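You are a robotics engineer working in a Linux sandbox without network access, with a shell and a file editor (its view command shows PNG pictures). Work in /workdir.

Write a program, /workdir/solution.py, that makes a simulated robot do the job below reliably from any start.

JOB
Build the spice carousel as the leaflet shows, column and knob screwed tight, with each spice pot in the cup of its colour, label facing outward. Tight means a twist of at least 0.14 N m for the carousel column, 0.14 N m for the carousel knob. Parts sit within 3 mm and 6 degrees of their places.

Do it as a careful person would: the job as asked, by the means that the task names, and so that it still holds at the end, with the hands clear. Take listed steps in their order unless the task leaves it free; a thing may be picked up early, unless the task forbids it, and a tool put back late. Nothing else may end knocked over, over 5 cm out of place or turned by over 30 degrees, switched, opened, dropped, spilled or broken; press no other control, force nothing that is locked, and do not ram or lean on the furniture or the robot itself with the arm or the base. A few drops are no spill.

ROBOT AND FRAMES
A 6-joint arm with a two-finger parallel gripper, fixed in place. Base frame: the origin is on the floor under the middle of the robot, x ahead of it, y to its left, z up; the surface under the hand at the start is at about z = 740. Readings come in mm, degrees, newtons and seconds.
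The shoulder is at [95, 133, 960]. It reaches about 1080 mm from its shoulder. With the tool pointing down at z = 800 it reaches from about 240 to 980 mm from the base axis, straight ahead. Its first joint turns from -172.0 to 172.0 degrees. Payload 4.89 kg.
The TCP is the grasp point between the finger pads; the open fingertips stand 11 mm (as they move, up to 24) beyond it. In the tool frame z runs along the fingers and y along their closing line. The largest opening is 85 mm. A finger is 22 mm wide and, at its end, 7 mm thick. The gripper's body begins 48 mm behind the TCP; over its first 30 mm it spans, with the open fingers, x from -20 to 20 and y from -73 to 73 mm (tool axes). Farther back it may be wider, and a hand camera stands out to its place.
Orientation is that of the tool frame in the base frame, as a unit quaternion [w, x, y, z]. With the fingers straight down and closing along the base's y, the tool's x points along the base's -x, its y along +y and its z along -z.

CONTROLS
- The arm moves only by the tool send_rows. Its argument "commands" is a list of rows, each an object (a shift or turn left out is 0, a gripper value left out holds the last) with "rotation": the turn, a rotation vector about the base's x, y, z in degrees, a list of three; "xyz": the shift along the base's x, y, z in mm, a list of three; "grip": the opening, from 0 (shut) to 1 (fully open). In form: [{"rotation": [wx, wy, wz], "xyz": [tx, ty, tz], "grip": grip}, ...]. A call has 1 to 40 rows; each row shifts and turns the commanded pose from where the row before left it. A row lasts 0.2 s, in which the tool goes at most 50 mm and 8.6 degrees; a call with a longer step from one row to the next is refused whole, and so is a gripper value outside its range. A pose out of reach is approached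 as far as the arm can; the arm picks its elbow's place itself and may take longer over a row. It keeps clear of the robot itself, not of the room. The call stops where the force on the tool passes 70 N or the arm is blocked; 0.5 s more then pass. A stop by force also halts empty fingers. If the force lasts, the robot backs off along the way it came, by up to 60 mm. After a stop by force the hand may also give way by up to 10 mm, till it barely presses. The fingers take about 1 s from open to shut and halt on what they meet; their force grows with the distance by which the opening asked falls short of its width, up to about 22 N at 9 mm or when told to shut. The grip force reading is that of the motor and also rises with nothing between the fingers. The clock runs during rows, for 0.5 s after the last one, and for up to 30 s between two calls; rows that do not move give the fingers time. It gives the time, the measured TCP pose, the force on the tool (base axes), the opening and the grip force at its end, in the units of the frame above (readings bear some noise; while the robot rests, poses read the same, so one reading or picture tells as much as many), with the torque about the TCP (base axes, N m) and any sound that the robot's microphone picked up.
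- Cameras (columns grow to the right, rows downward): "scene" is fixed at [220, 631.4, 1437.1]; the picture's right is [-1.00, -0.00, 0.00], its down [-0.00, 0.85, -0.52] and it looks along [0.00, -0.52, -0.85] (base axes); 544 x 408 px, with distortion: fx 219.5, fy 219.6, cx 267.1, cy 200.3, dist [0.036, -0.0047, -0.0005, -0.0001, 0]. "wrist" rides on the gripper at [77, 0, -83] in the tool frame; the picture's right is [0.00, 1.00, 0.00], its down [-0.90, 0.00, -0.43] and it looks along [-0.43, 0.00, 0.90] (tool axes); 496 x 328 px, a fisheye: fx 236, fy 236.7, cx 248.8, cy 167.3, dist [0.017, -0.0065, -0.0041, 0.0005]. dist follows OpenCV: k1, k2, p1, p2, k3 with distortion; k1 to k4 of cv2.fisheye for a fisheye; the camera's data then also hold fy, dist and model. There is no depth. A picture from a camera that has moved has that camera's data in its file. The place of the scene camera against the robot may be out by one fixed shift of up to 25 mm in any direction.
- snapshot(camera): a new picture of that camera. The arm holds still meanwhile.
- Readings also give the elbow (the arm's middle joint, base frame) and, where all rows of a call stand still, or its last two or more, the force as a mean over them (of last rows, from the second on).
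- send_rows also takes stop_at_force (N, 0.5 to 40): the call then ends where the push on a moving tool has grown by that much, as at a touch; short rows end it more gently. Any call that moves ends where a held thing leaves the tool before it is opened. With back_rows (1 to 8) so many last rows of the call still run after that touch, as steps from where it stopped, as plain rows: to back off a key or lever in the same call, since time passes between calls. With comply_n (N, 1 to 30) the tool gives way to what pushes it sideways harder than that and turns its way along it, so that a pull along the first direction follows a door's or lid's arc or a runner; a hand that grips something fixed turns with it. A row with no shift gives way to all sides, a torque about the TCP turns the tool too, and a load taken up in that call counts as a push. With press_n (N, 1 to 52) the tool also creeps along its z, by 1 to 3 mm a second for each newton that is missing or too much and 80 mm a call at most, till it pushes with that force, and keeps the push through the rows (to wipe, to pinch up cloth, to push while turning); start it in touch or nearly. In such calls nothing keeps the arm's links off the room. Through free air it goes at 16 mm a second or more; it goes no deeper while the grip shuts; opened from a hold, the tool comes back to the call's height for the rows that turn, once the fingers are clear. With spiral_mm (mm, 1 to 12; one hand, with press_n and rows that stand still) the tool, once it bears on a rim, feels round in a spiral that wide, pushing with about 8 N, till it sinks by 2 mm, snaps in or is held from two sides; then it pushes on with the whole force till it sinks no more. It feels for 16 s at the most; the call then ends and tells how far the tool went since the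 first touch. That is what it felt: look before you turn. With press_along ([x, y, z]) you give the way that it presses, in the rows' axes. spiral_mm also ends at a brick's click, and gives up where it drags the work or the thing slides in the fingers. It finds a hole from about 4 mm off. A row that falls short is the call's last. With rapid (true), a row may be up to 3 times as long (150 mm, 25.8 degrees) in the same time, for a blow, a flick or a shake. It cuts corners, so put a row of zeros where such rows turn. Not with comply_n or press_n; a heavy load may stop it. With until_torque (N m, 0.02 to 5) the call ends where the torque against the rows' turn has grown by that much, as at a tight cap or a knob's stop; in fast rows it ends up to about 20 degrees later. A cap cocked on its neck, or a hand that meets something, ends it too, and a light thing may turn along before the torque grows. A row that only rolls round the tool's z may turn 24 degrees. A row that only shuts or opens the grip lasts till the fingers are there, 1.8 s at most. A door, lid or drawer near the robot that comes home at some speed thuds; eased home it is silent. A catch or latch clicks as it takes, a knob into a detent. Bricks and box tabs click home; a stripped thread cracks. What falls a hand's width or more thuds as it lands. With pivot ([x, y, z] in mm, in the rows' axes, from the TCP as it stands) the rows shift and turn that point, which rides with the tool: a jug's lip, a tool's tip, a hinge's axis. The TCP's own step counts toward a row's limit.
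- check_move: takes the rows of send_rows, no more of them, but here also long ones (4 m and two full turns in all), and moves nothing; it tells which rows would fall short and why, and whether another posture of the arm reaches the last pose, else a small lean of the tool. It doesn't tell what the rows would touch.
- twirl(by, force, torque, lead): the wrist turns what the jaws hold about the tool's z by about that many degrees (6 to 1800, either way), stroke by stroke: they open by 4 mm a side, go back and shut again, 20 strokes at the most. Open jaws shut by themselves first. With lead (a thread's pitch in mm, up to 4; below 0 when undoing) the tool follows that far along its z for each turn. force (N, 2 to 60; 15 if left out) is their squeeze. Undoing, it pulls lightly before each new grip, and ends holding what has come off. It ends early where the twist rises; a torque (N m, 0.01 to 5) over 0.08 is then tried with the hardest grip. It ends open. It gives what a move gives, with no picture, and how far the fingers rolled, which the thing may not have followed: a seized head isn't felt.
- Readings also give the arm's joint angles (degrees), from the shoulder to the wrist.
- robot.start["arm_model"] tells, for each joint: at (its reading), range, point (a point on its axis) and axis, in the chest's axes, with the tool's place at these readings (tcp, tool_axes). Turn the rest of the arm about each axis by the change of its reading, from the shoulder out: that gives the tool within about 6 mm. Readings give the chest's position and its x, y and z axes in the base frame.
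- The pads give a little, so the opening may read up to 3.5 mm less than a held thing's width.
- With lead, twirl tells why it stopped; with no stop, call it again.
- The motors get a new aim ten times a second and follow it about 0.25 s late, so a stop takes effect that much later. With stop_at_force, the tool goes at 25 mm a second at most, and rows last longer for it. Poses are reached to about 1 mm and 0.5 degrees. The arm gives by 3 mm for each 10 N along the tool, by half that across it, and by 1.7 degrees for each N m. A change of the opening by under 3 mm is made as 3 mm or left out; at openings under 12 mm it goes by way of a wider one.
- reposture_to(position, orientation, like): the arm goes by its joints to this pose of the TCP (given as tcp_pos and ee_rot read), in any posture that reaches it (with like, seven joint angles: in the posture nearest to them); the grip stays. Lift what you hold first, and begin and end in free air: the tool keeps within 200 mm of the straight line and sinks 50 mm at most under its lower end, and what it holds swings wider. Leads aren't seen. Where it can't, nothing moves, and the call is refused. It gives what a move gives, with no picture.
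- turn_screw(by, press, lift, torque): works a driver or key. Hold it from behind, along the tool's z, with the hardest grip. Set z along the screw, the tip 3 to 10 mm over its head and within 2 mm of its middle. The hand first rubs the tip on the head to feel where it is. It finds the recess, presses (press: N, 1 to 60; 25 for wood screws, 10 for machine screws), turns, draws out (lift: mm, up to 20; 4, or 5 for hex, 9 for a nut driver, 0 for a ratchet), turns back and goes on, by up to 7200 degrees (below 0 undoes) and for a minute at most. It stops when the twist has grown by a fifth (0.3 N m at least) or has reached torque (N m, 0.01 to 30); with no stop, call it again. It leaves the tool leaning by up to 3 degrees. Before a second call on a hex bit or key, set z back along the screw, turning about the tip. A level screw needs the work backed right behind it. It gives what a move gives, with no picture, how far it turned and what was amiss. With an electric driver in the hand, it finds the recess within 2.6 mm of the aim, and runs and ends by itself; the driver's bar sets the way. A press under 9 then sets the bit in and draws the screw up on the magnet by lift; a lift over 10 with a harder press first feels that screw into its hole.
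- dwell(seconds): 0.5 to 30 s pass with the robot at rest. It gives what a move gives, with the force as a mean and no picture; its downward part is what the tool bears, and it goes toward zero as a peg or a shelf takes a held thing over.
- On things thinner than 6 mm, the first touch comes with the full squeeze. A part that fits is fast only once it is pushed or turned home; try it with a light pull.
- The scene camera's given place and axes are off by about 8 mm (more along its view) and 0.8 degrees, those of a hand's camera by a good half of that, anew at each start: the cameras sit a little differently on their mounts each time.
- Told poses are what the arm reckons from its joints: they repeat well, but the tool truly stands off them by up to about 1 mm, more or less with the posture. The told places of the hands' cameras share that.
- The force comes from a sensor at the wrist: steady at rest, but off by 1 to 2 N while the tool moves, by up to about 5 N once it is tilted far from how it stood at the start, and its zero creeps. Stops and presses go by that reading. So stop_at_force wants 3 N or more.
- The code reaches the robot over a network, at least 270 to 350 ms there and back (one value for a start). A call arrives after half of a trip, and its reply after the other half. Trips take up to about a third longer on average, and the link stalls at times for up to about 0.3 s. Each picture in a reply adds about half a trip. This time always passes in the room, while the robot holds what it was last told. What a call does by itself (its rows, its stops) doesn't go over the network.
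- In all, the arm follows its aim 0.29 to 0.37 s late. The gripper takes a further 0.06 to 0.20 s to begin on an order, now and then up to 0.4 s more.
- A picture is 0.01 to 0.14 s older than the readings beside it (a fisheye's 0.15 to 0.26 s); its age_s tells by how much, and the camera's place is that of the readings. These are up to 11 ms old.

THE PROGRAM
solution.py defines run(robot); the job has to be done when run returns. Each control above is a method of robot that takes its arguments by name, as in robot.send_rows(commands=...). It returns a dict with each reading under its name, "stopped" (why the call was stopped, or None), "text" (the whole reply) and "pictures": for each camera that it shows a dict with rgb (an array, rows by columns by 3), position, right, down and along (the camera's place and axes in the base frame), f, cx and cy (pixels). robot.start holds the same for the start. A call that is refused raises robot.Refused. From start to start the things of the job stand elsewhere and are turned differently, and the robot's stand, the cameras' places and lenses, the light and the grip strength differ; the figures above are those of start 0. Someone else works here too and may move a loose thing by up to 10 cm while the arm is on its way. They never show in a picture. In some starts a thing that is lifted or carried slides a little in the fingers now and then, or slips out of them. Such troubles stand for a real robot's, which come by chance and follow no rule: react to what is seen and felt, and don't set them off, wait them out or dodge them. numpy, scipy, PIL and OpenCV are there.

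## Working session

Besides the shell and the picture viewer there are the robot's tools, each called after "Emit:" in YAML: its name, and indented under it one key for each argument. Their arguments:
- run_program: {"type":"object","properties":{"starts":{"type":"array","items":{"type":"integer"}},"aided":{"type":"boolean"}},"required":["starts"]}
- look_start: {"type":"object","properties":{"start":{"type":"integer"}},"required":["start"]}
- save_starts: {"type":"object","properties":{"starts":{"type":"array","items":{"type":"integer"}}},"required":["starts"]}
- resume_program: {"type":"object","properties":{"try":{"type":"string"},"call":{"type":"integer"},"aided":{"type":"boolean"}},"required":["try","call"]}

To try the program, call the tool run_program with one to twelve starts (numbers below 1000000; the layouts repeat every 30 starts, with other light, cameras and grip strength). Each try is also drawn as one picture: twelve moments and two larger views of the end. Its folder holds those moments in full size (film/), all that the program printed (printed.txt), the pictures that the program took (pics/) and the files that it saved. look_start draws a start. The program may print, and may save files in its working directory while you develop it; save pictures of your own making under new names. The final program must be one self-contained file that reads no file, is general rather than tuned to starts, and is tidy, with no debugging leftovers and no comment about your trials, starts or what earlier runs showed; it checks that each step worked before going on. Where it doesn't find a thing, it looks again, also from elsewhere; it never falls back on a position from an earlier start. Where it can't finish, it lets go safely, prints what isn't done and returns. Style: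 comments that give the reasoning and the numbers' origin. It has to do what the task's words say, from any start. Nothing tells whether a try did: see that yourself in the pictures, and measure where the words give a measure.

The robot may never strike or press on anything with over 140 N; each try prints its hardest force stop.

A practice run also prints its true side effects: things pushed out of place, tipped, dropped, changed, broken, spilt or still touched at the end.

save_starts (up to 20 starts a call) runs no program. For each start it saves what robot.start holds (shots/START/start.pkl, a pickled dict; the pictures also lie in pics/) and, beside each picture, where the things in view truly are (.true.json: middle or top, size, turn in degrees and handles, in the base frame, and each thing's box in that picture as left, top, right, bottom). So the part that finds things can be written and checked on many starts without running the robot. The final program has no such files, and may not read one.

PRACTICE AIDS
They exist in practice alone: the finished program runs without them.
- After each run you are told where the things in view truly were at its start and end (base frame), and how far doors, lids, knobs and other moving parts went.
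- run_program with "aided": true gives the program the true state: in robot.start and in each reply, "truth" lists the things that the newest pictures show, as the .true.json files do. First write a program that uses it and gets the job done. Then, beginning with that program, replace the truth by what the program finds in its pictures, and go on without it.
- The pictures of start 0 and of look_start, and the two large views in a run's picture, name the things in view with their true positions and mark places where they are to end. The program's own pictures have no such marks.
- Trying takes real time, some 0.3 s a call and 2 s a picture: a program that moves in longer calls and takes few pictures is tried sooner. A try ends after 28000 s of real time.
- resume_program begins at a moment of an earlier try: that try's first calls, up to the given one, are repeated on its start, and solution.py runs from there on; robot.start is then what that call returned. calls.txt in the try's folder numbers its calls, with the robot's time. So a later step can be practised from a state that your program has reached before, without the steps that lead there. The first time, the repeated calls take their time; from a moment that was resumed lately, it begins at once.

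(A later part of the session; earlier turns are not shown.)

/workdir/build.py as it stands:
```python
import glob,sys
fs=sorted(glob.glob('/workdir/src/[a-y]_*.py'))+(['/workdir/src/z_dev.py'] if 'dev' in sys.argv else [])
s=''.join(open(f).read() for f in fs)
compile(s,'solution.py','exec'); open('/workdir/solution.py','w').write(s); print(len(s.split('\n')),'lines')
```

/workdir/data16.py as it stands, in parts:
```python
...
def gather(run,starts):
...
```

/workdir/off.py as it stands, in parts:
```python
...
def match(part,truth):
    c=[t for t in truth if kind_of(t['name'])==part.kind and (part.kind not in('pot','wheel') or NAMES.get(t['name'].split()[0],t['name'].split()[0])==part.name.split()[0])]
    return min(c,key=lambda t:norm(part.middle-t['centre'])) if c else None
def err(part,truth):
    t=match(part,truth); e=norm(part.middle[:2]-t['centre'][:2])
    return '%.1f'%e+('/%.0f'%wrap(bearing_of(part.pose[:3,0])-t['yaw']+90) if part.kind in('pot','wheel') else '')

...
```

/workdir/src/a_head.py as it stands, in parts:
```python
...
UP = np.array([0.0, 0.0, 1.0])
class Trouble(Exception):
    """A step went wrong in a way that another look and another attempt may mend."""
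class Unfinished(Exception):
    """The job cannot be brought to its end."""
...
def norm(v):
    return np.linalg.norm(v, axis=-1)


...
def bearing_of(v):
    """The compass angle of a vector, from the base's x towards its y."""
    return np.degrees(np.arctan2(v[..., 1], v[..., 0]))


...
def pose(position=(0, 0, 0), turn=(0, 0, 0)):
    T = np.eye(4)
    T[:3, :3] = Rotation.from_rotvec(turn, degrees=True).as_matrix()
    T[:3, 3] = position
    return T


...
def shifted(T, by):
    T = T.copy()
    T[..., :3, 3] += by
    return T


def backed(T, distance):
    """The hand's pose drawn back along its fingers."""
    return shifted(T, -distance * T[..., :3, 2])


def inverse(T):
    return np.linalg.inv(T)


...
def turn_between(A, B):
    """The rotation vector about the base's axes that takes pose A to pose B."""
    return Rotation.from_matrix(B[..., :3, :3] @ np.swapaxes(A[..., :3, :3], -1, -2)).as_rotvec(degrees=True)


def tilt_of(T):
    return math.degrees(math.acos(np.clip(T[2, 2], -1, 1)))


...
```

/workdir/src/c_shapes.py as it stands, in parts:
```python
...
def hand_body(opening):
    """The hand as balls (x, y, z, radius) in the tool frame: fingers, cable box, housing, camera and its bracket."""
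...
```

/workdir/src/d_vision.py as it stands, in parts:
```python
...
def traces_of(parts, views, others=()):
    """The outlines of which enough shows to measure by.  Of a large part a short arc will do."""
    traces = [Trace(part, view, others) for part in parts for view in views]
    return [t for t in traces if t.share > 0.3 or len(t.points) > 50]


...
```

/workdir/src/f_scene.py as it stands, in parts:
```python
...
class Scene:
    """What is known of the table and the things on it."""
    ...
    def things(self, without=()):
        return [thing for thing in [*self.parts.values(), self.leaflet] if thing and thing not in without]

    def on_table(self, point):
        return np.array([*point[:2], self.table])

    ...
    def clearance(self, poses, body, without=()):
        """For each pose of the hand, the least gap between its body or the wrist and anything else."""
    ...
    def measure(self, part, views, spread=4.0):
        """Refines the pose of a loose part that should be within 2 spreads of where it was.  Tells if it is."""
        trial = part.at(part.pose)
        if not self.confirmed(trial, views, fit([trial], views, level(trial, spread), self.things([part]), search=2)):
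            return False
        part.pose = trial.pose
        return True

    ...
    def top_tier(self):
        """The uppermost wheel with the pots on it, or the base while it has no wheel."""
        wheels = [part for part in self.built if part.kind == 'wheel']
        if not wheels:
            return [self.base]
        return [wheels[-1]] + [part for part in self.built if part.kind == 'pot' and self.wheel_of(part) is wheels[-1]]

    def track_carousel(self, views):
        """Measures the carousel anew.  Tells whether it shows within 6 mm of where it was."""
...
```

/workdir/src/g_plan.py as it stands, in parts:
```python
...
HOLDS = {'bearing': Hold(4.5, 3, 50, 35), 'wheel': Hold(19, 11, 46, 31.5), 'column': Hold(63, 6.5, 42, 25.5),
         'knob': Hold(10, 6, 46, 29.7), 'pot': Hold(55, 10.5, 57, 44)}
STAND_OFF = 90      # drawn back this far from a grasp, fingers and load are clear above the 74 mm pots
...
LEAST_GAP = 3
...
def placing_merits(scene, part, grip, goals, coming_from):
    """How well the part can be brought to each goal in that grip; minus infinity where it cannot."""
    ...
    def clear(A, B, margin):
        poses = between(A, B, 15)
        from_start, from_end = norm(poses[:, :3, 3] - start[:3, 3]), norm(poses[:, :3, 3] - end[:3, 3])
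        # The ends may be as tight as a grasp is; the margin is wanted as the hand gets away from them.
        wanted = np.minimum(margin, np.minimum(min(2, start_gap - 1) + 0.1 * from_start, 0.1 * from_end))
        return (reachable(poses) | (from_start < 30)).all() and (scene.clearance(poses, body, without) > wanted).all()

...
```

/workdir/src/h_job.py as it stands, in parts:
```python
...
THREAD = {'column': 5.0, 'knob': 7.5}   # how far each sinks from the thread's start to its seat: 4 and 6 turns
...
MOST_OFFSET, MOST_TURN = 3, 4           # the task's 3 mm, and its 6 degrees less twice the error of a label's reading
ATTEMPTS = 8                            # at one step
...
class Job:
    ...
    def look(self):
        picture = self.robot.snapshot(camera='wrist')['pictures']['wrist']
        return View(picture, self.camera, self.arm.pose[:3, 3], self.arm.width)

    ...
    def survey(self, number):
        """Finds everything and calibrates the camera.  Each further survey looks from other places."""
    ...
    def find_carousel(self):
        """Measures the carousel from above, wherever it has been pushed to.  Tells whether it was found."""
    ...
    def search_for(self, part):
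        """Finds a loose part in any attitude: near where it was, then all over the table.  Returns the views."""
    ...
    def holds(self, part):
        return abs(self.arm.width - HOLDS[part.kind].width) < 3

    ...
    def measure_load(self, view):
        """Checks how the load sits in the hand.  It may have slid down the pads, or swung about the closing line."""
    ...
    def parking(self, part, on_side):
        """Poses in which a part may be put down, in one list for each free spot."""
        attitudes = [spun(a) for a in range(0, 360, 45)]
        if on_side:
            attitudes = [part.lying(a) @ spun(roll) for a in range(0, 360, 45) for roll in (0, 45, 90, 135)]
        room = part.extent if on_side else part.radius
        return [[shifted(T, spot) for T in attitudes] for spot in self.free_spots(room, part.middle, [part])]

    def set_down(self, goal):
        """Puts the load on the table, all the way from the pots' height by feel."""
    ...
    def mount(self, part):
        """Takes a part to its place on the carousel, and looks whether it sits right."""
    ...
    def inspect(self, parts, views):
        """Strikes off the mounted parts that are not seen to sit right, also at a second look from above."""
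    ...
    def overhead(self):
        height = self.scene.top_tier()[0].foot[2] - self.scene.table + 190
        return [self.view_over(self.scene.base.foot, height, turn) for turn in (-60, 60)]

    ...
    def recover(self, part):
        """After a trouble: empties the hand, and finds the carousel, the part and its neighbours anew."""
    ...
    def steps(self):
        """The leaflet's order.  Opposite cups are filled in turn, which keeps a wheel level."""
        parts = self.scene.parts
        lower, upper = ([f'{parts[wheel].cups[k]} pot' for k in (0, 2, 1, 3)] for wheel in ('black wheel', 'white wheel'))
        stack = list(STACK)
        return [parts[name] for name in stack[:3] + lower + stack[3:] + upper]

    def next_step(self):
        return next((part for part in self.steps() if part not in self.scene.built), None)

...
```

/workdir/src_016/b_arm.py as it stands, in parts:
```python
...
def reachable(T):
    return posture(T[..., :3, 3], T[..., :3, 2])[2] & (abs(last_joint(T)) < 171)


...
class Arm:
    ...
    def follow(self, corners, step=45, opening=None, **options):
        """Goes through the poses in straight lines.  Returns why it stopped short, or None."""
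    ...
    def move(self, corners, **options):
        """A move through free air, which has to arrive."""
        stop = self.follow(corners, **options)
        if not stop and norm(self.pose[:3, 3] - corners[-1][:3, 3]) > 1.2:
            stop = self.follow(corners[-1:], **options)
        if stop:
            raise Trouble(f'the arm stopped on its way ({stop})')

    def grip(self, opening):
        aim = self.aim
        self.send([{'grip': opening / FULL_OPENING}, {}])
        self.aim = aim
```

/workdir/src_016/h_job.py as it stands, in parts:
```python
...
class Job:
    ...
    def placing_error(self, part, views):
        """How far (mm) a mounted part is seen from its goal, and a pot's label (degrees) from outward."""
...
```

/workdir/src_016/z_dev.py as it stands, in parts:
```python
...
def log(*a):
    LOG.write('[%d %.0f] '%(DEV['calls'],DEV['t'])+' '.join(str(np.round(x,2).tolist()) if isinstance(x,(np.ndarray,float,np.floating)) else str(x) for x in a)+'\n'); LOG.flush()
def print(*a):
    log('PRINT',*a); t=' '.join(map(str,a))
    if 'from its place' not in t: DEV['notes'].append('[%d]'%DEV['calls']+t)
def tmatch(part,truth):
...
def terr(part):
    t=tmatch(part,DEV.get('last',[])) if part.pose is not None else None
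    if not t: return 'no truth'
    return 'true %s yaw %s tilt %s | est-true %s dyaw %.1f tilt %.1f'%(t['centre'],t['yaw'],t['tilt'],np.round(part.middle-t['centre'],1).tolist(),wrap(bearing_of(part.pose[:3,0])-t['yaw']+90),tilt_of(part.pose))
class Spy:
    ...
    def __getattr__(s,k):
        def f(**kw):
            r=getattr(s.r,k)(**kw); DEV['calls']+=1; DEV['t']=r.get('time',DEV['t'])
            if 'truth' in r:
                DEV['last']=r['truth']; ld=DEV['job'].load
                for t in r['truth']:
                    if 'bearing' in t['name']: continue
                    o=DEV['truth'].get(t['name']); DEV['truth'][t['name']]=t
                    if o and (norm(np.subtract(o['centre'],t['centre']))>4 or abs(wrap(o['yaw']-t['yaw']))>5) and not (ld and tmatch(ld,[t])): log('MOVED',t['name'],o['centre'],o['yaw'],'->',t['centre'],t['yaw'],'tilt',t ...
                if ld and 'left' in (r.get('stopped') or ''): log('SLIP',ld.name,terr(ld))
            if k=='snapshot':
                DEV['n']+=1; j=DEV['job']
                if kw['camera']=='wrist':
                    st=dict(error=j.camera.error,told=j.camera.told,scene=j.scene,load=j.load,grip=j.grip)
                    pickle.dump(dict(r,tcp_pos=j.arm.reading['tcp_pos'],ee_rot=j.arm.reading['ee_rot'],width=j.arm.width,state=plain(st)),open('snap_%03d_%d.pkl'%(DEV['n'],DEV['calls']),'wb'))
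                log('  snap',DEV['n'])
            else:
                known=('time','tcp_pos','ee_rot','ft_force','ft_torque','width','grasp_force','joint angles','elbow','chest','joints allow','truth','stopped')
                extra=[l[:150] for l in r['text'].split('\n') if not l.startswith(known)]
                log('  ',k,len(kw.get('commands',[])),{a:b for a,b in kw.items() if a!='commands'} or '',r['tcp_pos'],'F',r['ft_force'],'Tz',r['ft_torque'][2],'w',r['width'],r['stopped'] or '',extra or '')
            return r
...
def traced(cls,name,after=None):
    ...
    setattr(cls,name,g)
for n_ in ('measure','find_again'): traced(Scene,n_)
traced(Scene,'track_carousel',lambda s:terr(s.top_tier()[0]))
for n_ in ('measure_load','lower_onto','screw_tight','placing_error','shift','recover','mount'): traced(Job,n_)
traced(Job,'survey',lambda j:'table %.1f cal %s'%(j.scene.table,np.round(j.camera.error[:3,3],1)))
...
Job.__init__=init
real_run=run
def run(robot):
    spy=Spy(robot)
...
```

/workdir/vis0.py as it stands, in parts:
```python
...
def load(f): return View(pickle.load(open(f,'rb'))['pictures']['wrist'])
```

```bash
cd /workdir && cat src/h_job.py
```

```text
# ---------------------------------------------------------------- the job

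PITCH = 1.25                            # of both threads, M8
THREAD = {'column': 5.0, 'knob': 7.5}   # how far each sinks from the thread's start to its seat: 4 and 6 turns
TIGHT = 0.14                            # N m, from the task
MOST_OFFSET, MOST_TURN = 3, 4           # the task's 3 mm, and its 6 degrees less twice the error of a label's reading
ATTEMPTS = 8                            # at one step
SURVEY_HEIGHT = 315                     # 40 mm of air between the open fingertips and the leaflet's top


class Job:
    def __init__(self, robot):
        self.robot = robot
        self.arm = Arm(robot)
        self.camera = Camera(robot.start, self.arm.pose)
        self.scene = Scene()
        self.load = self.grip = None        # the part in the hand, and the hand's pose in its frame

    # ---- moving and looking

    def look(self):
        picture = self.robot.snapshot(camera='wrist')['pictures']['wrist']
        return View(picture, self.camera, self.arm.pose[:3, 3], self.arm.width)

    def travel(self, target, opening=None):
        body = hand_body(self.arm.width)
        if opening is not None:
            body = np.concatenate([body, hand_body(opening)])
        if self.load:
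            body = np.concatenate([body, load_body(self.load, self.grip)])
        route = plan_route(self.scene, self.arm.aim, target, body, [self.load])
        self.arm.move(route, step=30 if self.load else 45, opening=opening)

    def view_from(self, target):
        """A picture with the empty hand at the target, or as near to it as reach and room allow."""
        hub = SHOULDER + 520 * heading(bearing_of(self.scene.base.foot - SHOULDER) if self.scene.parts else 45)
        for share in np.arange(0, 1.01, 0.04):
            near = shifted(target, share * (hub - target[:3, 3]) * [1, 1, 0])
            if reachable(near) and self.scene.clearance(near[None], hand_body(FULL_OPENING))[0] > 20:
                self.travel(near, FULL_OPENING)
                return self.look()
        raise Trouble('no room to look')

    def view_over(self, place, height, turn=0, pitch=0):
        """A picture with the fingers pointing at a place on the table, the camera on the robot's side unless turned."""
        target = hand_pose(self.scene.on_table(place), bearing_of(self.scene.wall[:3, 0]) - 90 + turn, pitch)
        return self.view_from(backed(target, height))

    # ---- getting to know the scene

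    def sweep(self, number=0):
        """Pictures of the whole table in two rows.  Each further sweep looks from other places and sides."""
        wall = self.scene.wall
        along, deeper, turn = [(0, 0, 0), (-110, -40, 30), (110, 30, -30)][number]
        depth = (self.scene.base.foot - wall[:3, 3]) @ wall[:3, 1] + deeper
        lanes = along + np.array([230, 470, 730, 970])      # the table is 1200 mm long, from the wall on
        stops = [(x, depth + 50) for x in lanes] + [(x, depth - 130) for x in lanes[::-1]]
        return [self.view_over(apply(wall, np.array([x, y, 0])), SURVEY_HEIGHT, turn) for x, y in stops]

    def survey(self, number):
        """Finds everything and calibrates the camera.  Each further survey looks from other places."""
        scene, arm = self.scene, self.arm
        scene.parts, scene.leaflet, scene.wall = {}, None, None
        self.camera.error = np.eye(4)
        height = scene.table + SURVEY_HEIGHT
        arm.move([shifted(arm.aim, UP * (height - arm.aim[2, 3]))], opening=FULL_OPENING)
        # The table stands ahead and to the left.  Three pictures from a safe arc show nearly all of it.
        angles = [(10, 45, 80), (0, 30, 60, 85), (5, 25, 45, 65, 85)][number]
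        angles = angles if bearing_of(arm.pose[:3, 3] - SHOULDER) < 45 else angles[::-1]
        wide = [self.view_from(hand_pose([*(SHOULDER + (490 + 30 * number) * heading(a))[:2], height], a))
                for a in angles]
        scene.find_large_parts(wide, SHOULDER + 520 * heading(45))
        scene.find_surroundings(wide)
        # 190 mm keep the fingertips well above the column, which has not been found yet.
        close = [self.view_over(scene.base.foot, 190, *turn) for turn in ((-90, 0), (90, 0), (0, 22), (0, 0))]
        large = list(scene.parts.values())
        calibrate(self.camera, large, wide + close)
        for part in large:
            if any(trace.share > 0.5 and agreement([trace]) < 0.45 for trace in traces_of([part], wide + close, large)):
                raise Trouble(f'the {part.name} has moved')
        scene.name_cups(wide + close)
        for sweep in range(3):
            missing = scene.find_small_parts(self.sweep(sweep) + close * (sweep == 0))
            if not missing:
                break
        else:
            raise Trouble(f'not found: {", ".join(missing)}')
        scene.field = cv2.convexHull(np.float32([part.foot[:2] for part in scene.parts.values()]))
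        self.feel_table()
        calibrate(self.camera, large, wide + close)

    def free_spots(self, radius, near, without=()):
        """Places between the parts, so surely on the table, with room for a thing of that radius; the best first."""
        scene = self.scene
        grid = level_grid(scene.on_table(scene.base.foot), 500, 20).reshape(-1, 3)
        grid = grid[[cv2.pointPolygonTest(scene.field, tuple(p[:2]), True) > 0 for p in grid]]
        room = np.min([thing.distance(grid + UP * 3) for thing in scene.things(without)], 0)
        room = np.minimum(room, norm(grid - scene.base.foot) - WHEEL_RADIUS) - radius
        # Beyond 60 mm, further room is of no use to the hand, and a short way counts for more.
        merit = np.minimum(room, 60) - norm(grid - near) / 15
        spots = []
        for spot in grid[room > 5][np.argsort(-merit[room > 5])]:
            if all(norm(spot - other) > 50 for other in spots):
                spots.append(spot)
        return spots[:12]

    def feel_table(self):
        """Touches the table with the open fingertips, since the bearings are taken 1.5 mm above it."""
        scene, arm = self.scene, self.arm
        tip, body = fingertip(FULL_OPENING), hand_body(FULL_OPENING)
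        for spot, turn in itertools.product(self.free_spots(35, scene.base.foot), (0, -90, 90)):
            touch = hand_pose(spot + UP * (tip + 12), bearing_of(spot - SHOULDER) + turn)
            if path_gaps(scene, np.array([[backed(touch, d) for d in range(0, 101, 20)]]), body)[0] > 14:
                break
        else:
            return
        self.travel(backed(touch, 100), FULL_OPENING)
        if not arm.follow([touch], step=5, stop_at_force=5) and arm.follow([backed(touch, -24)], step=1, stop_at_force=4):
            change = arm.pose[2, 3] - tip - scene.table
            scene.table += change
            for thing in scene.things():
                thing.pose = shifted(thing.pose, UP * change)
        arm.move([backed(touch, 100)])

    def find_carousel(self):
        """Measures the carousel from above, wherever it has been pushed to.  Tells whether it was found."""
        scene = self.scene
        top = scene.top_tier()[0].foot[2] - scene.table
        if scene.track_carousel([self.view_over(scene.base.foot, top + 190)]):
            return True
        views = [self.view_over(scene.base.foot, top + 290, turn) for turn in (-40, 40)]
        return scene.find_carousel(views) and scene.track_carousel([self.view_over(scene.base.foot, top + 190)])

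    def search_for(self, part):
        """Finds a loose part in any attitude: near where it was, then all over the table.  Returns the views."""
        scene, centre = self.scene, part.middle
        side = 70 * scene.wall[:3, 0]
        views = [self.view_over(centre + offset, 290, turn) for offset, turn in ((side, 25), (-side, -25))]
        if scene.measure(part, views) or self.spot(part, views, centre, 230):
            return views
        for sweep in range(2):
            views = self.sweep(sweep)
            if self.spot(part, views, scene.base.foot, 660):
                return views
        raise Trouble(f'the {part.name} is not to be found')

    def spot(self, part, views, centre, half):
        """Picks a part out of wide views.  Unless it plainly stands on the table, close looks have to bear it out."""
        scene = self.scene
        if scene.find_upright(part, views, scene.on_table(centre), half):
            return True
        guesses = [scene.settle(part, views, spot) for spot in scene.odd_spots(part, views, centre, half)]
        for guess in sorted(guesses, key=lambda guess: -guess.agreement)[:2]:
            if guess.agreement < LEAST_AGREEMENT[part.kind] - 0.1:
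                break
            ground = apply(guess.pose, guess.rim_points())[:, 2].min()
            ground = scene.table if ground < scene.table + 6 else ground
            height = ground - scene.table + 130 + part.extent
            close = [self.view_over(guess.middle, height, turn, 15) for turn in (-90, 0, 90)]
            found = scene.settle(part, close, np.array([*guess.middle[:2], ground]))
            if scene.confirmed(found, close, found.agreement):
                part.pose = found.pose
                return True
        return False

    # ---- taking and putting

    def holds(self, part):
        return abs(self.arm.width - HOLDS[part.kind].width) < 3

    def take(self, part, grip):
        """Looks at the part from above its grasp, grips it and lifts it."""
        arm, hold = self.arm, HOLDS[part.kind]
        planned = part.pose @ grip
        self.travel(backed(planned, STAND_OFF), hold.opening)
        if not self.scene.measure(part, [self.look()]):
            raise Trouble(f'the {part.name} is not where it was')
        pick = part.pose @ grip
        if norm(turn_between(planned, pick)) > 12:
            raise Trouble(f'the {part.name} has been turned')
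        # Briskly till the fingertips are 8 mm short of the part, then by feel.
        reach = fingertip(hold.opening) - load_body(part, grip)[:, 2].min()
        arm.move([backed(pick, min(STAND_OFF, reach + 8))], step=25)
        if arm.follow([pick], step=4, stop_at_force=5) and norm((arm.pose - pick)[:3, 3]) > 2.5:
            raise Trouble(f'the fingers met something on their way to the {part.name}')
        hand = arm.pose
        arm.grip(0)
        if not self.holds(part):
            raise Trouble(f'the jaws read {arm.width:.0f} mm, which is not the {part.name}')
        # The jaws have pushed the part into their middle plane.
        closing = hand[:3, 1]
        part.pose = shifted(part.pose, closing * ((hand[:3, 3] - apply(part.pose, UP * hold.height)) @ closing))
        self.load, self.grip = part, inverse(part.pose) @ hand
        arm.move([backed(pick, STAND_OFF)], step=15)

    def measure_load(self, view):
        """Checks how the load sits in the hand.  It may have slid down the pads, or swung about the closing line."""
        part, tool = self.load, view.tool
        if not self.holds(part):
            raise Trouble(f'the {part.name} has slipped out')
        x, y, z = tool[:3, :3].T
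        part.pose, hold = tool @ inverse(self.grip), HOLDS[part.kind]
        contact = apply(part.pose, UP * hold.height)
        trials = [part.at(pose(contact - UP * slide, swing * y) @ pose(-contact) @ part.pose)
                  for slide in np.arange(0, hold.depth + 20, 1.5) for swing in range(-24, 25, 3)]
        slid = max(trials, key=lambda trial: agreement(traces_of([trial], [view])))
        kept = part.at(part.pose)
        freedom = Freedom([x / 2, y / 2, z / 2], [y / 2] + [UP] * (part.kind == 'wheel'), contact)
        # The grasp tells the pose better than one picture can, so only a clear gain counts as a slide.
        kept.agreement, slid.agreement = fit([kept], [view], freedom), fit([slid], [view], freedom)
        if slid.agreement > kept.agreement + 0.12:
            part.pose = slid.pose
        elif norm(kept.middle - part.middle) > 1.5:
            part.pose = kept.pose
        self.grip = inverse(part.pose) @ tool
        return kept.agreement, slid.agreement

    def lower_onto(self, place, tolerance):
        """Lowers the load by feel till it bears, with the hand at the place.  Tells whether it got there."""
        arm = self.arm
        # 8 mm more allow for a wheel that dips; with no touch by then, there is nothing under the load.
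        if not arm.follow([shifted(place, -UP * 8)], step=2, stop_at_force=4):
            return False
        for radius in (3, 4):
            if arm.pose[2, 3] < place[2, 3] + tolerance or not self.holds(self.load):
                break
            # The clearances are under a millimetre, so a part often lands on a rim first.
            arm.send([{}] * 5, press_n=8, spiral_mm=radius, press_along=[0, 0, -1])
        if not self.holds(self.load):
            raise Trouble(f'the {self.load.name} has slipped out')
        return arm.pose[2, 3] < place[2, 3] + tolerance

    def let_go(self, part):
        """Opens the jaws and draws them off the part."""
        self.load = None
        self.arm.grip(HOLDS[part.kind].opening)
        self.arm.move([backed(self.arm.aim, STAND_OFF)], step=20)

    def fit_load(self, spin):
        """Brings the load over its goal, measures both in one picture, and lowers it home."""
        scene, arm, part = self.scene, self.arm, self.load
        for _ in range(3):
            goal = scene.goal(part, spin)
            rise = UP * rise_over(scene, part, goal)
            hover = shifted(goal @ self.grip, rise)
            self.travel(hover)
            view = self.look()
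            self.measure_load(view)
            # A wheel in the hand hides the carousel; the picture after the step before has to do.
            if part.kind != 'wheel' and not scene.track_carousel([view]):
                raise Trouble('the carousel is not where it was')
            place = scene.goal(part, spin) @ self.grip
            if norm((place - hover)[:2, 3]) > 6 or norm(turn_between(place, hover)) > 6:
                continue
            arm.move([shifted(place, rise - UP * (HOVER - 7))], step=10)
            # A thread starts only 5 mm below its stud's top; a cup or spindle has the part by 5 mm short of home.
            if self.lower_onto(shifted(place, UP * THREAD.get(part.kind, 0)), 2.5 if part.kind in THREAD else 5):
                return
            arm.move([shifted(arm.pose, UP * (hover[2, 3] - arm.pose[2, 3]))], step=10)
        raise Trouble(f'the {part.name} does not go home')

    def screw_tight(self, part):
        """Runs the part down its thread till the wrist's sensor feels the twist.  Tells whether it did."""
        self.load, rolled = None, 0         # from here on the thread holds it, and it must not be lifted again
        for _ in range(5):
            # Twice the twist asked for leaves a margin and is still short of what the pads can pass on.
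            reply = self.arm.note(self.robot.twirl(by=1800, force=20, torque=2 * TIGHT, lead=PITCH))
            rolled += abs(reply['fingers rolled'])
            if 'torque' in (reply['stopped'] or ''):
                return rolled > 0.7 * 360 * THREAD[part.kind] / PITCH     # a thread that jams early is not home
        return False

    def goals(self, part):
        scene = self.scene
        if part.kind == 'pot':
            return [scene.goal(part)]
        if part.name == 'white wheel':       # cup above cup, as the leaflet shows
            return [scene.goal(part, bearing_of(scene.parts['black wheel'].pose[:3, 0]))]
        # With a gap between two cups facing the leaflet, the hand has most room at all four.
        spins = bearing_of(scene.leaflet.pose[:3, 0]) + np.arange(45, 405, 90 if part.kind == 'wheel' else 45)
        return [scene.goal(part, spin) for spin in spins]

    def parking(self, part, on_side):
        """Poses in which a part may be put down, in one list for each free spot."""
        attitudes = [spun(a) for a in range(0, 360, 45)]
        if on_side:
            attitudes = [part.lying(a) @ spun(roll) for a in range(0, 360, 45) for roll in (0, 45, 90, 135)]
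        room = part.extent if on_side else part.radius
        return [[shifted(T, spot) for T in attitudes] for spot in self.free_spots(room, part.middle, [part])]

    def set_down(self, goal):
        """Puts the load on the table, all the way from the pots' height by feel."""
        arm, part = self.arm, self.load
        self.travel(shifted(goal @ self.grip, UP * 80))
        self.measure_load(self.look())
        place = goal @ self.grip
        arm.move([shifted(place, UP * 80)], step=10)
        if not arm.follow([shifted(place, UP * 8)], step=5, stop_at_force=5):
            arm.follow([shifted(place, -UP * 8)], step=2, stop_at_force=4)
        if arm.pose[2, 3] > place[2, 3] + 6 or not self.holds(part):
            arm.move([shifted(arm.pose, UP * 30)], step=10)
            raise Trouble(f'the {part.name} did not get down to the table')
        part.pose = goal
        self.let_go(part)
        if not self.scene.measure(part, [self.look()]):
            raise Trouble(f'the {part.name} does not rest where it was put')

    def shift(self, part):
        """Stands a part on a free spot.  One that is upside down gets there in two goes, by way of its side."""
        for goals in self.parking(part, on_side=tilt_of(part.pose) > 135):
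            plan = plan_grasp(self.scene, part, goals)
            if plan:
                self.take(part, plan[0])
                return self.set_down(plan[1])
        raise Trouble(f'the {part.name} cannot be reached')

    # ---- the steps

    def mount(self, part):
        """Takes a part to its place on the carousel, and looks whether it sits right."""
        scene = self.scene
        for other in scene.loose:
            # The wheels are wider than the base, and the hand has to get at what stands beside them.
            if other is not part and other.distance(scene.base.foot + WHEEL_RADIUS * CIRCLE + UP * 25).min() < 5:
                self.shift(other)
        for _ in range(4):
            plan = part.upright and plan_grasp(scene, part, self.goals(part))
            if plan:
                break
            self.shift(part)
            if not self.find_carousel():
                raise Trouble('the carousel is not to be found')
        else:
            raise Trouble(f'there is no room to bring the {part.name} to its place')
        self.take(part, plan[0])
        spin = bearing_of(plan[1][:3, 0])
        self.fit_load(spin)
        part.pose = scene.goal(part, spin)
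        scene.built.append(part)
        tight = part.kind not in THREAD or self.screw_tight(part)
        self.let_go(part)
        if not tight:
            raise Unfinished(f'the {part.name} does not screw home')
        self.inspect([part], [self.look()])

    def inspect(self, parts, views):
        """Strikes off the mounted parts that are not seen to sit right, also at a second look from above."""
        scene = self.scene

        def wrong_in(views):
            errors = [scene.placing_error(part, views) for part in parts] if scene.track_carousel(views) else None
            return parts if errors is None else [
                part for part, (offset, turn) in zip(parts, errors) if offset > MOST_OFFSET or abs(turn) > MOST_TURN]
        wrong = wrong_in(views) and wrong_in(self.overhead())
        # A part that has been screwed home stays, whatever the pictures make of it.
        for part in wrong:
            if part.kind not in THREAD:
                scene.built.remove(part)
                raise Trouble(f'the {part.name} does not sit right')

    def overhead(self):
        height = self.scene.top_tier()[0].foot[2] - self.scene.table + 190
        return [self.view_over(self.scene.base.foot, height, turn) for turn in (-60, 60)]

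    def empty_hand(self):
        """Puts down what the hand still holds, and draws it back from whatever it was at."""
        arm, scene, part = self.arm, self.scene, self.load
        if part:
            part.pose = arm.pose @ inverse(self.grip)
        if part and self.holds(part):
            for goals in self.parking(part, on_side=False) + self.parking(part, on_side=True):
                merits = placing_merits(scene, part, self.grip, goals, arm.pose)
                if merits.max() > -np.inf:
                    return self.set_down(goals[merits.argmax()])
            raise Trouble(f'there is no room to put the {part.name} down')
        if part:        # it has dropped; straight down is the first guess
            part.pose = pose(scene.on_table(part.middle), UP * bearing_of(part.pose[:3, 0]))
        self.load = None
        arm.grip(max(arm.width, HOLDS[self.current.kind].opening))
        if arm.pose[2, 3] < scene.table + 260:
            arm.move([backed(arm.aim, STAND_OFF if arm.pose[2, 3] < scene.table + 130 else 40)], step=15)

    def recover(self, part):
        """After a trouble: empties the hand, and finds the carousel, the part and its neighbours anew."""
        scene = self.scene
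        self.empty_hand()
        seen = self.find_carousel()
        views = self.search_for(part) if part not in scene.built else []
        # Whatever moved the part may have moved those near it as well.
        for other in scene.loose:
            shown = [t for t in traces_of([other], views, scene.things()) if t.share > 0.7]
            if other is not part and len(shown) > 1 and not scene.measure(other, views):
                self.search_for(other)
        if not (seen or not part.upright or self.find_carousel()):      # a fallen wheel may be hiding it
            raise Trouble('the carousel is not to be found')

    def steps(self):
        """The leaflet's order.  Opposite cups are filled in turn, which keeps a wheel level."""
        parts = self.scene.parts
        lower, upper = ([f'{parts[wheel].cups[k]} pot' for k in (0, 2, 1, 3)] for wheel in ('black wheel', 'white wheel'))
        stack = list(STACK)
        return [parts[name] for name in stack[:3] + lower + stack[3:] + upper]

    def next_step(self):
        return next((part for part in self.steps() if part not in self.scene.built), None)

    def build(self):
        scene = self.scene
        for number in range(3):
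            try:
                self.survey(number)
                break
            except Trouble as trouble:
                print(f'Survey: {trouble}.')
        else:
            raise Unfinished('the parts were not all found')
        self.find_carousel()
        troubles = Counter()
        troubled = False
        while troubled or self.next_step():
            part = self.next_step() or self.current
            try:
                if troubled:
                    self.recover(self.current)
                    troubled = False
                    continue
                self.current = part
                self.mount(part)
                tier = scene.top_tier()
                if len(tier) == 5 and part in tier:      # later pots may have jogged the earlier ones
                    self.inspect(tier[1:], self.overhead())
                print(f'The {part.name} is in its place.')
            except Trouble as trouble:
                print(f'At the {part.name}: {trouble}.')
                troubled = True
                troubles[part.name] += 1
                if troubles[part.name] == ATTEMPTS:
                    raise Unfinished(trouble) from trouble
        self.view_over(scene.base.foot, 350)


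def run(robot):
    job = Job(robot)
    try:
        job.build()
    except Unfinished as reason:
        print('Not done:', reason)
```

```bash
cd /workdir; ls runs | tail -30; grep -h twirl runs/016_start4*/log.txt | head -8; ls runs/016_start44 | head; grep -n "fingers rolled" -r src_016 lib0.py *.py | head
```

```text
008_start1
009_start1
010_start1
011_start0
011_start2
011_start3
012_start0
013_start0
014_start34
014_start35
014_start36
014_start37
014_start38
014_start39
015_start34
016_start40
016_start41
016_start42
016_start43
016_start44
016_start45
016_start46
016_start47
016_start48
016_start49
016_start50
016_start51
017_start40
018_start40
019_start0
[76 248]    twirl 0 {'by': 1800, 'force': 20, 'torque': 0.28, 'lead': 1.25} [416.4, 476.3, 877.9] F [0.2, 0.6, -0.3] Tz 0.0 w 38.6  ['mean force: [0.11, 0.85, -0.3]', 'fingers rolled: 1060.0', 'strokes: 7']
[77 304]    twirl 0 {'by': 1800, 'force': 20, 'torque': 0.28, 'lead': 1.25} [416.3, 476.5, 877.1] F [0.7, 0.3, -0.6] Tz 0.02 w 38.6 the twist at the wrist rose to the torque asked for ['mean force: [0.66, 0.41, -0.7]', 'fingers rolled: 382.0', 'strokes: 6']
[80 320]    twirl 0 {'by': 1800, 'force': 20, 'torque': 0.28, 'lead': 1.25} [416.2, 476.4, 877.3] F [0.1, 1.0, -0.4] Tz 0.01 w 38.6 the twist at the wrist rose to the torque asked for ['mean force: [0.13, 1.06, -0.33]', 'fingers rolled: 0.0', 'strokes: 2']
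[83 336]    twirl 0 {'by': 1800, 'force': 20, 'torque': 0.28, 'lead': 1.25} [415.9, 476.3, 877.4] F [0.2, 0.8, -0.7] Tz 0.01 w 38.6 the twist at the wrist rose to the torque asked for ['mean force: [0.12, 0.76, -0.63]', 'fingers rolled: 0.0', 'strokes: 2']
[86 352]    twirl 0 {'by': 1800, 'force': 20, 'torque': 0.28, 'lead': 1.25} [415.9, 476.4, 877.5] F [0.1, 0.8, -0.6] Tz 0.01 w 38.6 the twist at the wrist rose to the torque asked for ['mean force: [0.08, 0.71, -0.6]', 'fingers rolled: 0.0', 'strokes: 2']
[77 251]    twirl 0 {'by': 1800, 'force': 20, 'torque': 0.28, 'lead': 1.25} [385.3, 336.1, 877.5] F [-0.4, -0.3, 0.3] Tz 0.0 w 38.9  ['mean force: [-0.36, -0.23, 0.2]', 'fingers rolled: 1060.0', 'strokes: 7']
[78 306]    twirl 0 {'by': 1800, 'force': 20, 'torque': 0.28, 'lead': 1.25} [385.2, 336.3, 877.0] F [-0.1, -0.1, 0.1] Tz -0.01 w 38.9 the twist at the wrist rose to the torque asked for ['mean force: [-0.34, -0.09, 0.12]', 'fingers rolled: 380.0', 'strokes: 6']
[81 323]    twirl 0 {'by': 1800, 'force': 20, 'torque': 0.28, 'lead': 1.25} [385.0, 336.2, 877.1] F [-0.1, 0.1, 0.2] Tz -0.01 w 38.9 the twist at the wrist rose to the torque asked for ['mean force: [-0.2, 0.06, 0.15]', 'fingers rolled: 0.0', 'strokes: 2']
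calls.txt
film
film.png
log.txt
pics
printed.txt
snap_001_3.pkl
snap_002_5.pkl
snap_003_7.pkl
snap_004_9.pkl
solution.py:1508:            rolled += abs(reply['fingers rolled'])
```

```bash
cd /workdir && python3 - <<'E'
import pickle,glob
f=sorted(glob.glob('runs/016_start44/snap_*.pkl'))[0]
r=pickle.load(open(f,'rb'))
print(r.keys())
print(r['text'][:1500])
s=pickle.load(open(glob.glob('shots/*/start.pkl')[0],'rb')); print(s.keys())
E
grep -n "twirl" runs/016_start44/calls.txt | head -5; ls runs/017* runs/018* runs/019* | head -40
```

```text
dict_keys(['stopped', 'text', 'taken', 'truth', 'pictures', 'tcp_pos', 'ee_rot', 'width', 'state'])
taken
dict_keys(['stopped', 'text', 'time', 'tcp_pos', 'ee_rot', 'ft_force', 'ft_torque', 'width', 'grasp_force', 'joint angles', 'elbow', 'chest position', 'chest axes', 'pictures', 'arm_model'])
77:77 254.8 s twirl
78:78 311.0 s twirl
81:81 329.4 s twirl
84:84 347.4 s twirl
210:210 735.8 s twirl
runs/017_start40:
film
film.png
pics
printed.txt
solution.py

runs/018_start40:
calls.txt
film
film.png
h0.pkl
h2.pkl
pics
printed.txt
solution.py

runs/019_start0:
calls.txt
film
film.png
h0.pkl
h1.pkl
h2.pkl
h3.pkl
pics
printed.txt
solution.py
```

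```bash
cd /workdir && python3 - <<'E'
import re
s=open('src/h_job.py').read()
s=s.replace("""        self.load = self.grip = None        # the part in the hand, and the hand's pose in its frame
""","""        self.load = self.grip = None        # the part in the hand, and the hand's pose in its frame
        self.current = None                 # the part that a trouble would be about
""")
s=s.replace("""        arm, hold = self.arm, HOLDS[part.kind]
        planned = part.pose @ grip
""","""        arm, hold, self.current = self.arm, HOLDS[part.kind], part
        planned = part.pose @ grip
""")
s=s.replace("""        self.grip = inverse(part.pose) @ tool
        return kept.agreement, slid.agreement
""","""        self.grip = inverse(part.pose) @ tool
""")
a=s.index("    def inspect(self, parts, views):"); b=s.index("    def overhead(self):")
s=s[:a]+'''    def inspect(self, parts, views):
        """Strikes off a mounted part that is not seen to sit right, not even at a second look from above."""
        scene = self.scene

        def wrong_in(views):
            if not scene.track_carousel(views):
                return parts
            errors = [scene.placing_error(part, views) for part in parts]
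            return [part for part, (offset, turn) in zip(parts, errors) if offset > MOST_OFFSET or abs(turn) > MOST_TURN]
        wrong = wrong_in(views)
        if wrong and self.find_carousel():
            wrong = wrong_in(self.overhead())
        for part in wrong:
            if part.kind not in THREAD:     # what has been screwed home stays, whatever the pictures make of it
                scene.built.remove(part)
                self.current = part
                raise Trouble(f'the {part.name} does not sit right')

'''+s[b:]
a=s.index("    def empty_hand(self):"); b=s.index("    def recover(self, part):")
s=s[:a]+'''    def draw_back(self):
        """Draws the hand back along its fingers, out of whatever it was at, as far as there is room."""
        path = np.array([backed(self.arm.aim, distance) for distance in range(0, STAND_OFF + 1, 10)])
        gaps = self.scene.clearance(path, hand_body(self.arm.width), [self.current])
        fine = reachable(path) & (gaps > min(gaps[0], LEAST_GAP) - 2) & (path[:, 2, 3] < self.scene.table + 330)
        count = np.cumprod(fine[1:]).sum()
        if count:
            self.arm.move([path[count]], step=15)

    def empty_hand(self):
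        """Puts down what the hand still holds, or else opens it and draws it back."""
        arm, scene, part = self.arm, self.scene, self.load
        if part:
            part.pose = arm.pose @ inverse(self.grip)
        if part and self.holds(part):
            for goals in self.parking(part, on_side=False) + self.parking(part, on_side=True):
                merits = placing_merits(scene, part, self.grip, goals, arm.pose)
                if merits.max() > -np.inf:
                    return self.set_down(goals[merits.argmax()])
            raise Trouble(f'there is no room to put the {part.name} down')
        if part:        # it has dropped; straight down is the first guess
            part.pose = pose(scene.on_table(part.middle), UP * bearing_of(part.pose[:3, 0]))
        self.load = None
        arm.grip(max(arm.width, HOLDS[self.current.kind].opening))
        self.draw_back()

'''+s[b:]
a=s.index("    def recover(self, part):"); b=s.index("    def steps(self):")
s=s[:a]+'''    def recover(self):
        """After a trouble: empties the hand, and finds the carousel, the part and its neighbours anew."""
        scene, part = self.scene, self.current
        self.empty_hand()
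        seen = self.find_carousel()
        views = self.search_for(part) if part not in scene.built else []
        # Whatever moved the part may have moved those near it as well.
        for other in scene.loose:
            shown = [t for t in traces_of([other], views, scene.things()) if t.share > 0.7]
            if other is not part and len(shown) > 1 and not scene.measure(other, views):
                self.search_for(other)
        if not (seen or not part.upright or self.find_carousel()):      # a fallen wheel may be hiding it
            raise Trouble('the carousel is not to be found')

'''+s[b:]
a=s.index("    def next_step(self):")
s=s[:a]+'''    def missing(self):
        return [part for part in self.steps() if part not in self.scene.built]

    def get_to_know(self):
        for number in range(3):
            try:
                self.survey(number)
                if self.find_carousel():
                    return
            except Trouble as trouble:
                print(f'Looking around: {trouble}.')
        self.scene.built = []
        raise Unfinished('the parts were not all found')

    def build(self):
        self.get_to_know()
        troubles, troubled = Counter(), False
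        while troubled or self.missing():
            try:
                if troubled:
                    self.recover()
                    troubled = False
                    continue
                part = self.missing()[0]
                self.mount(part)
                print(f'The {part.name} is in its place.')
            except Trouble as trouble:
                print(f'At the {part.name}: {trouble}.')
                troubled = True
                troubles[part.name] += 1
                if troubles[part.name] == ATTEMPTS:
                    raise Unfinished(trouble) from trouble

    def give_up(self):
        """Leaves the hand empty and clear.  With no better place, a load goes straight down onto what is below."""
        arm = self.arm
        try:
            if self.current:
                self.empty_hand()
        except Trouble:
            if self.load:
                arm.follow([shifted(arm.aim, UP * (self.scene.table - arm.aim[2, 3]))], step=5, stop_at_force=4)
                arm.grip(HOLDS[self.load.kind].opening)
            arm.follow([shifted(arm.aim, UP * STAND_OFF)], step=5, stop_at_force=8)


def run(robot):
    job = Job(robot)
    try:
        job.build()
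        print('The carousel is built.')
    except (Unfinished, robot.Refused) as reason:
        job.give_up()
        left = ', '.join(part.name for part in job.missing()) if job.scene.built else 'everything'
        print(f'Not done, because {reason}. Still to be mounted: {left}.')
'''
s=s.replace("""        scene = self.scene
        for other in scene.loose:
            # The wheels are wider""","""        scene, self.current = self.scene, part
        for other in scene.loose:
            # The wheels are wider""")
s=s.replace("""        self.inspect([part], [self.look()])
""","""        self.inspect([part], [self.look()])
        tier = scene.top_tier()
        if len(tier) == 5 and part in tier:      # later pots may have jogged the earlier ones
            self.inspect(tier[1:], self.overhead())
""")
s=s.replace("""        if not tight:
            raise Unfinished(f'the {part.name} does not screw home')
""","""        if not tight:
            scene.built.remove(part)
            raise Unfinished(f'the {part.name} does not screw home')
""")
open('src/h_job.py','w').write(s)
E
cat data16.py; python3 build.py
```

```text
from off import *
import re
def gather(run,starts):
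    out=[]
    for s in starts:
        last=None
        txt=open('runs/%03d_start%d/log.txt'%(run,s)).read()
        for m in re.finditer(r'\[(\d+) \d+\] (measure|measure_load|placing_error) (\w+ ?\w*) ->',txt):
            c,what,name=int(m[1]),m[2],m[3].strip()
            if what=='measure_load' and last==(what,name): continue
            last=(what,name); v=snap(run,s,c); v.what,v.name,v.id=what,name,(s,c); out.append(v)
    return out
1714 lines
```

```bash
cd /workdir && python3 - <<'E'
s=open('src/z_dev.py').read()
s=s.replace("if 'from its place' not in t:","if 'is in its place' not in t:")
s=s.replace("for n_ in ('measure','find_again'): traced(Scene,n_)","for n_ in ('measure','find_upright','placing_error','find_carousel'): traced(Scene,n_)")
s=s.replace("for n_ in ('measure_load','lower_onto','screw_tight','placing_error','shift','recover','mount'): traced(Job,n_)",
"""for n_ in ('measure_load','lower_onto','screw_tight','shift','recover','mount','spot'): traced(Job,n_)
_settle=Scene.settle
def settle(self,part,views,spot):
    t0=time.process_time(); r=_settle(self,part,views,spot); log('  settle',part.name,'at',spot,'agree',float(r.agreement),terr(r),'cpu %.1f'%(time.process_time()-t0)); return r
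Scene.settle=settle
_pg=plan_grasp
def plan_grasp(scene,part,goals):
    t0=time.process_time(); r=_pg(scene,part,goals); log('plan_grasp',part.name,'tilt %.0f'%tilt_of(part.pose),'->',None if r is None else 'hand tilt %.0f / %.0f'%(180-tilt_of(part.pose@r[0]),180-tilt_of(r[1]@r[0])),'cpu %.1f'%(time.process_time()-t0)); return r
_ml=Job.measure_load
def ml(self,view):
    g=self.grip.copy(); _ml(self,view); d=inverse(g)@self.grip
    if norm(d[:3,3])>1 or norm(turn_between(g,self.grip))>2: log('REGRIP',d[:3,3],turn_between(g,self.grip)); DEV['notes'].append('[%d]regrip %s %.0f/%.0f'%(DEV['calls'],self.load.name,norm(d[:3,3]),norm(turn_between(g,self.grip))))
Job.measure_load=ml""")
s=s.replace("""            r=getattr(s.r,k)(**kw); DEV""","""            if k=='send_rows' and DEV.get('drop') is not None and DEV['job'].load and not set(kw)-{'commands'}:
                rows=kw['commands']
                if DEV['drop']<len(rows):
                    n=DEV['drop']; DEV['drop']=None; log('SABOTAGE',DEV['job'].load.name)
                    r=dict(f(commands=rows[:n]+[dict(rows[n],grip=1.0)]+[{}]*2)); r['stopped']='sabotage'; return r
                DEV['drop']-=len(rows)
            r=getattr(s.r,k)(**kw); DEV""")
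s=s.replace("""            if k=='snapshot':
                DEV['n']""","""            if k=='twirl' and not DEV.get('keys'): DEV['keys']=1; log(list(r))
            if k=='snapshot':
                DEV['n']""")
s=s.replace("real_run=run\n","""SABOTAGE=%SAB%
RNG=np.random.default_rng()
_take=Job.take
def take(self,part,grip):
    if RNG.random()<SABOTAGE and DEV.get('drops',0)<3: DEV['drop']=int(RNG.integers(1,26)); DEV['drops']=DEV.get('drops',0)+1
    else: DEV['drop']=None
    return _take(self,part,grip)
Job.take=take
real_run=run
""")
open('src/z_dev.py','w').write(s)
b=open('build.py').read()
b=b.replace("compile(s,","s=s.replace('%SAB%',sys.argv[2] if len(sys.argv)>2 else '0')\ncompile(s,")
open('build.py','w').write(b)
E
python3 build.py dev
cat > t.py <<'E'
from data16 import *
V=gather(16,range(40,52)); pickle.dump(None,open('/tmp/x','wb'))
from collections import defaultdict
R=defaultdict(list)
for v in V:
    sc=v.scene; p=sc.parts[v.name]
    if v.what=='placing_error':
        if p not in sc.built: sc.built.append(p)
        ok=sc.track_carousel([v]); e=sc.placing_error(p,[v]) if ok else (99,0)
        R['placed',p.kind].append((round(float(e[0]),1),round(float(e[1]))))
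    elif v.what=='measure':
        t=match(p,v.truth); 
        ok=sc.measure(p,[v]); R['pre',p.kind].append(('%s'%('' if ok else 'FAIL')+err(p,v.truth)) if t else 'nt')
    else:
        j=object.__new__(Job); j.load,j.grip=v.load,v.grip.copy(); j.arm=type('A',(),{'width':v.opening})
        g=j.grip.copy()
        try: j.measure_load(v); d=inverse(g)@j.grip; R['load',p.kind].append('%.0f/%.0f'%(norm(d[:3,3]),norm(turn_between(g,j.grip))))
        except Trouble: R['load',p.kind].append('T')
for k in sorted(R): print(k,' '.join(map(str,R[k])).replace(', ','/').replace('(','').replace(')',''))
E
time python3 t.py
```

```text
1830 lines
('load', 'bearing') 0/0 0/0 0/0 0/0 0/0 0/0 0/0 0/0 0/0 0/0 0/0 0/0 0/0 0/0 0/0 0/0 0/0
('load', 'column') 0/0 0/0 0/0 0/0 0/0 0/0 0/0 0/0 0/0 0/0 0/0 0/0
('load', 'knob') 0/0 0/0 0/0 0/0 0/0
('load', 'pot') 0/0 0/0 0/0 0/0 0/0 0/0 0/0 0/0 0/0 0/0 0/0 0/0 0/0 0/0 0/0 0/0 0/0 0/0 0/0 0/0 0/0 0/0 0/0 0/0 0/0 2/4 0/0 0/0 0/0 0/0 0/0 0/0 0/0 0/0 0/0 0/0 0/0 0/0 0/0
('load', 'wheel') 0/0 0/0 0/0 0/0 0/0 0/0 0/0 0/0 0/0 0/0 0/0 2/1 0/0 0/0 0/0 0/0 0/0
('placed', 'bearing') 0.8/0 0.2/0 0.8/0 0.6/0 0.7/0 0.6/0 0.4/0 0.5/0 0.6/0 1.1/0 0.2/0 1.0/0 0.4/0 0.1/0 0.4/0 0.9/0 0.9/0
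('placed', 'column') 0.5/0 0.4/0 0.3/0 0.4/0 0.7/0 0.3/0
('placed', 'knob') 1.4/0 1.9/0 1.7/0
('placed', 'pot') 0.4/-2 0.4/-1 0.3/-2 0.5/1 0.6/1 1.2/126 0.6/1 0.6/1 0.5/4 0.1/1 0.4/1 0.3/-1 0.4/-1 0.2/-3 0.5/-1 0.5/3 0.5/-3 0.8/1 0.2/-2 0.4/5 0.5/-2 0.7/2
('placed', 'wheel') 0.2/0 0.4/0 0.1/0 0.5/0 0.3/0 1.4/0 0.2/0 0.3/0 0.2/0 1.0/0 0.0/0 0.9/0 0.6/0 1.1/0 0.1/0 0.0/0 1.3/0
('pre', 'bearing') 1.0 0.6 0.4 0.9 0.5 0.5 1.3 0.9 0.2 0.9 0.8 1.3 0.6 0.3 0.6 0.5 0.3 0.8
('pre', 'column') 1.0 1.8 0.8 0.6 1.0 1.3 0.9 1.1 0.8 0.7 0.7 0.7
('pre', 'knob') 0.4 0.3 1.0 0.9 1.1 0.6 0.8 0.9 0.3
('pre', 'pot') 0.5/1 0.6/1 1.5/-3 1.4/-0 1.8/-0 1.0/-1 1.4/0 1.5/-1 1.5/-0 0.2/-3 0.7/1 0.5/1 0.7/1 0.7/0 1.5/1 0.6/-1 1.1/2 1.3/-0 0.4/-0 0.8/-1 0.6/-2 0.7/-1 1.6/-2 1.0/-1 0.4/1 0.7/0 1.4/-2 1.1/0 0.7/-0 0.6/0 0.9/0 0.6/3 0.2/3 0.3/3 1.3/-2 0.4/1 0.4/-0 0.5/2 0.5/-2 1.0/-1 0.4/1 0.6/0 0.8/1 0.9/1
('pre', 'wheel') 0.5/-0 1.0/0 0.6/0 0.6/-0 0.4/-0 1.2/-0 0.3/-0 0.7/0 0.4/0 0.6/-0 1.1/-0 0.6/0 0.4/-0 0.3/-0 0.2/0 0.5/-0 0.5/-0
real	0m43.590s
user	0m47.706s
sys	0m1.900s
```

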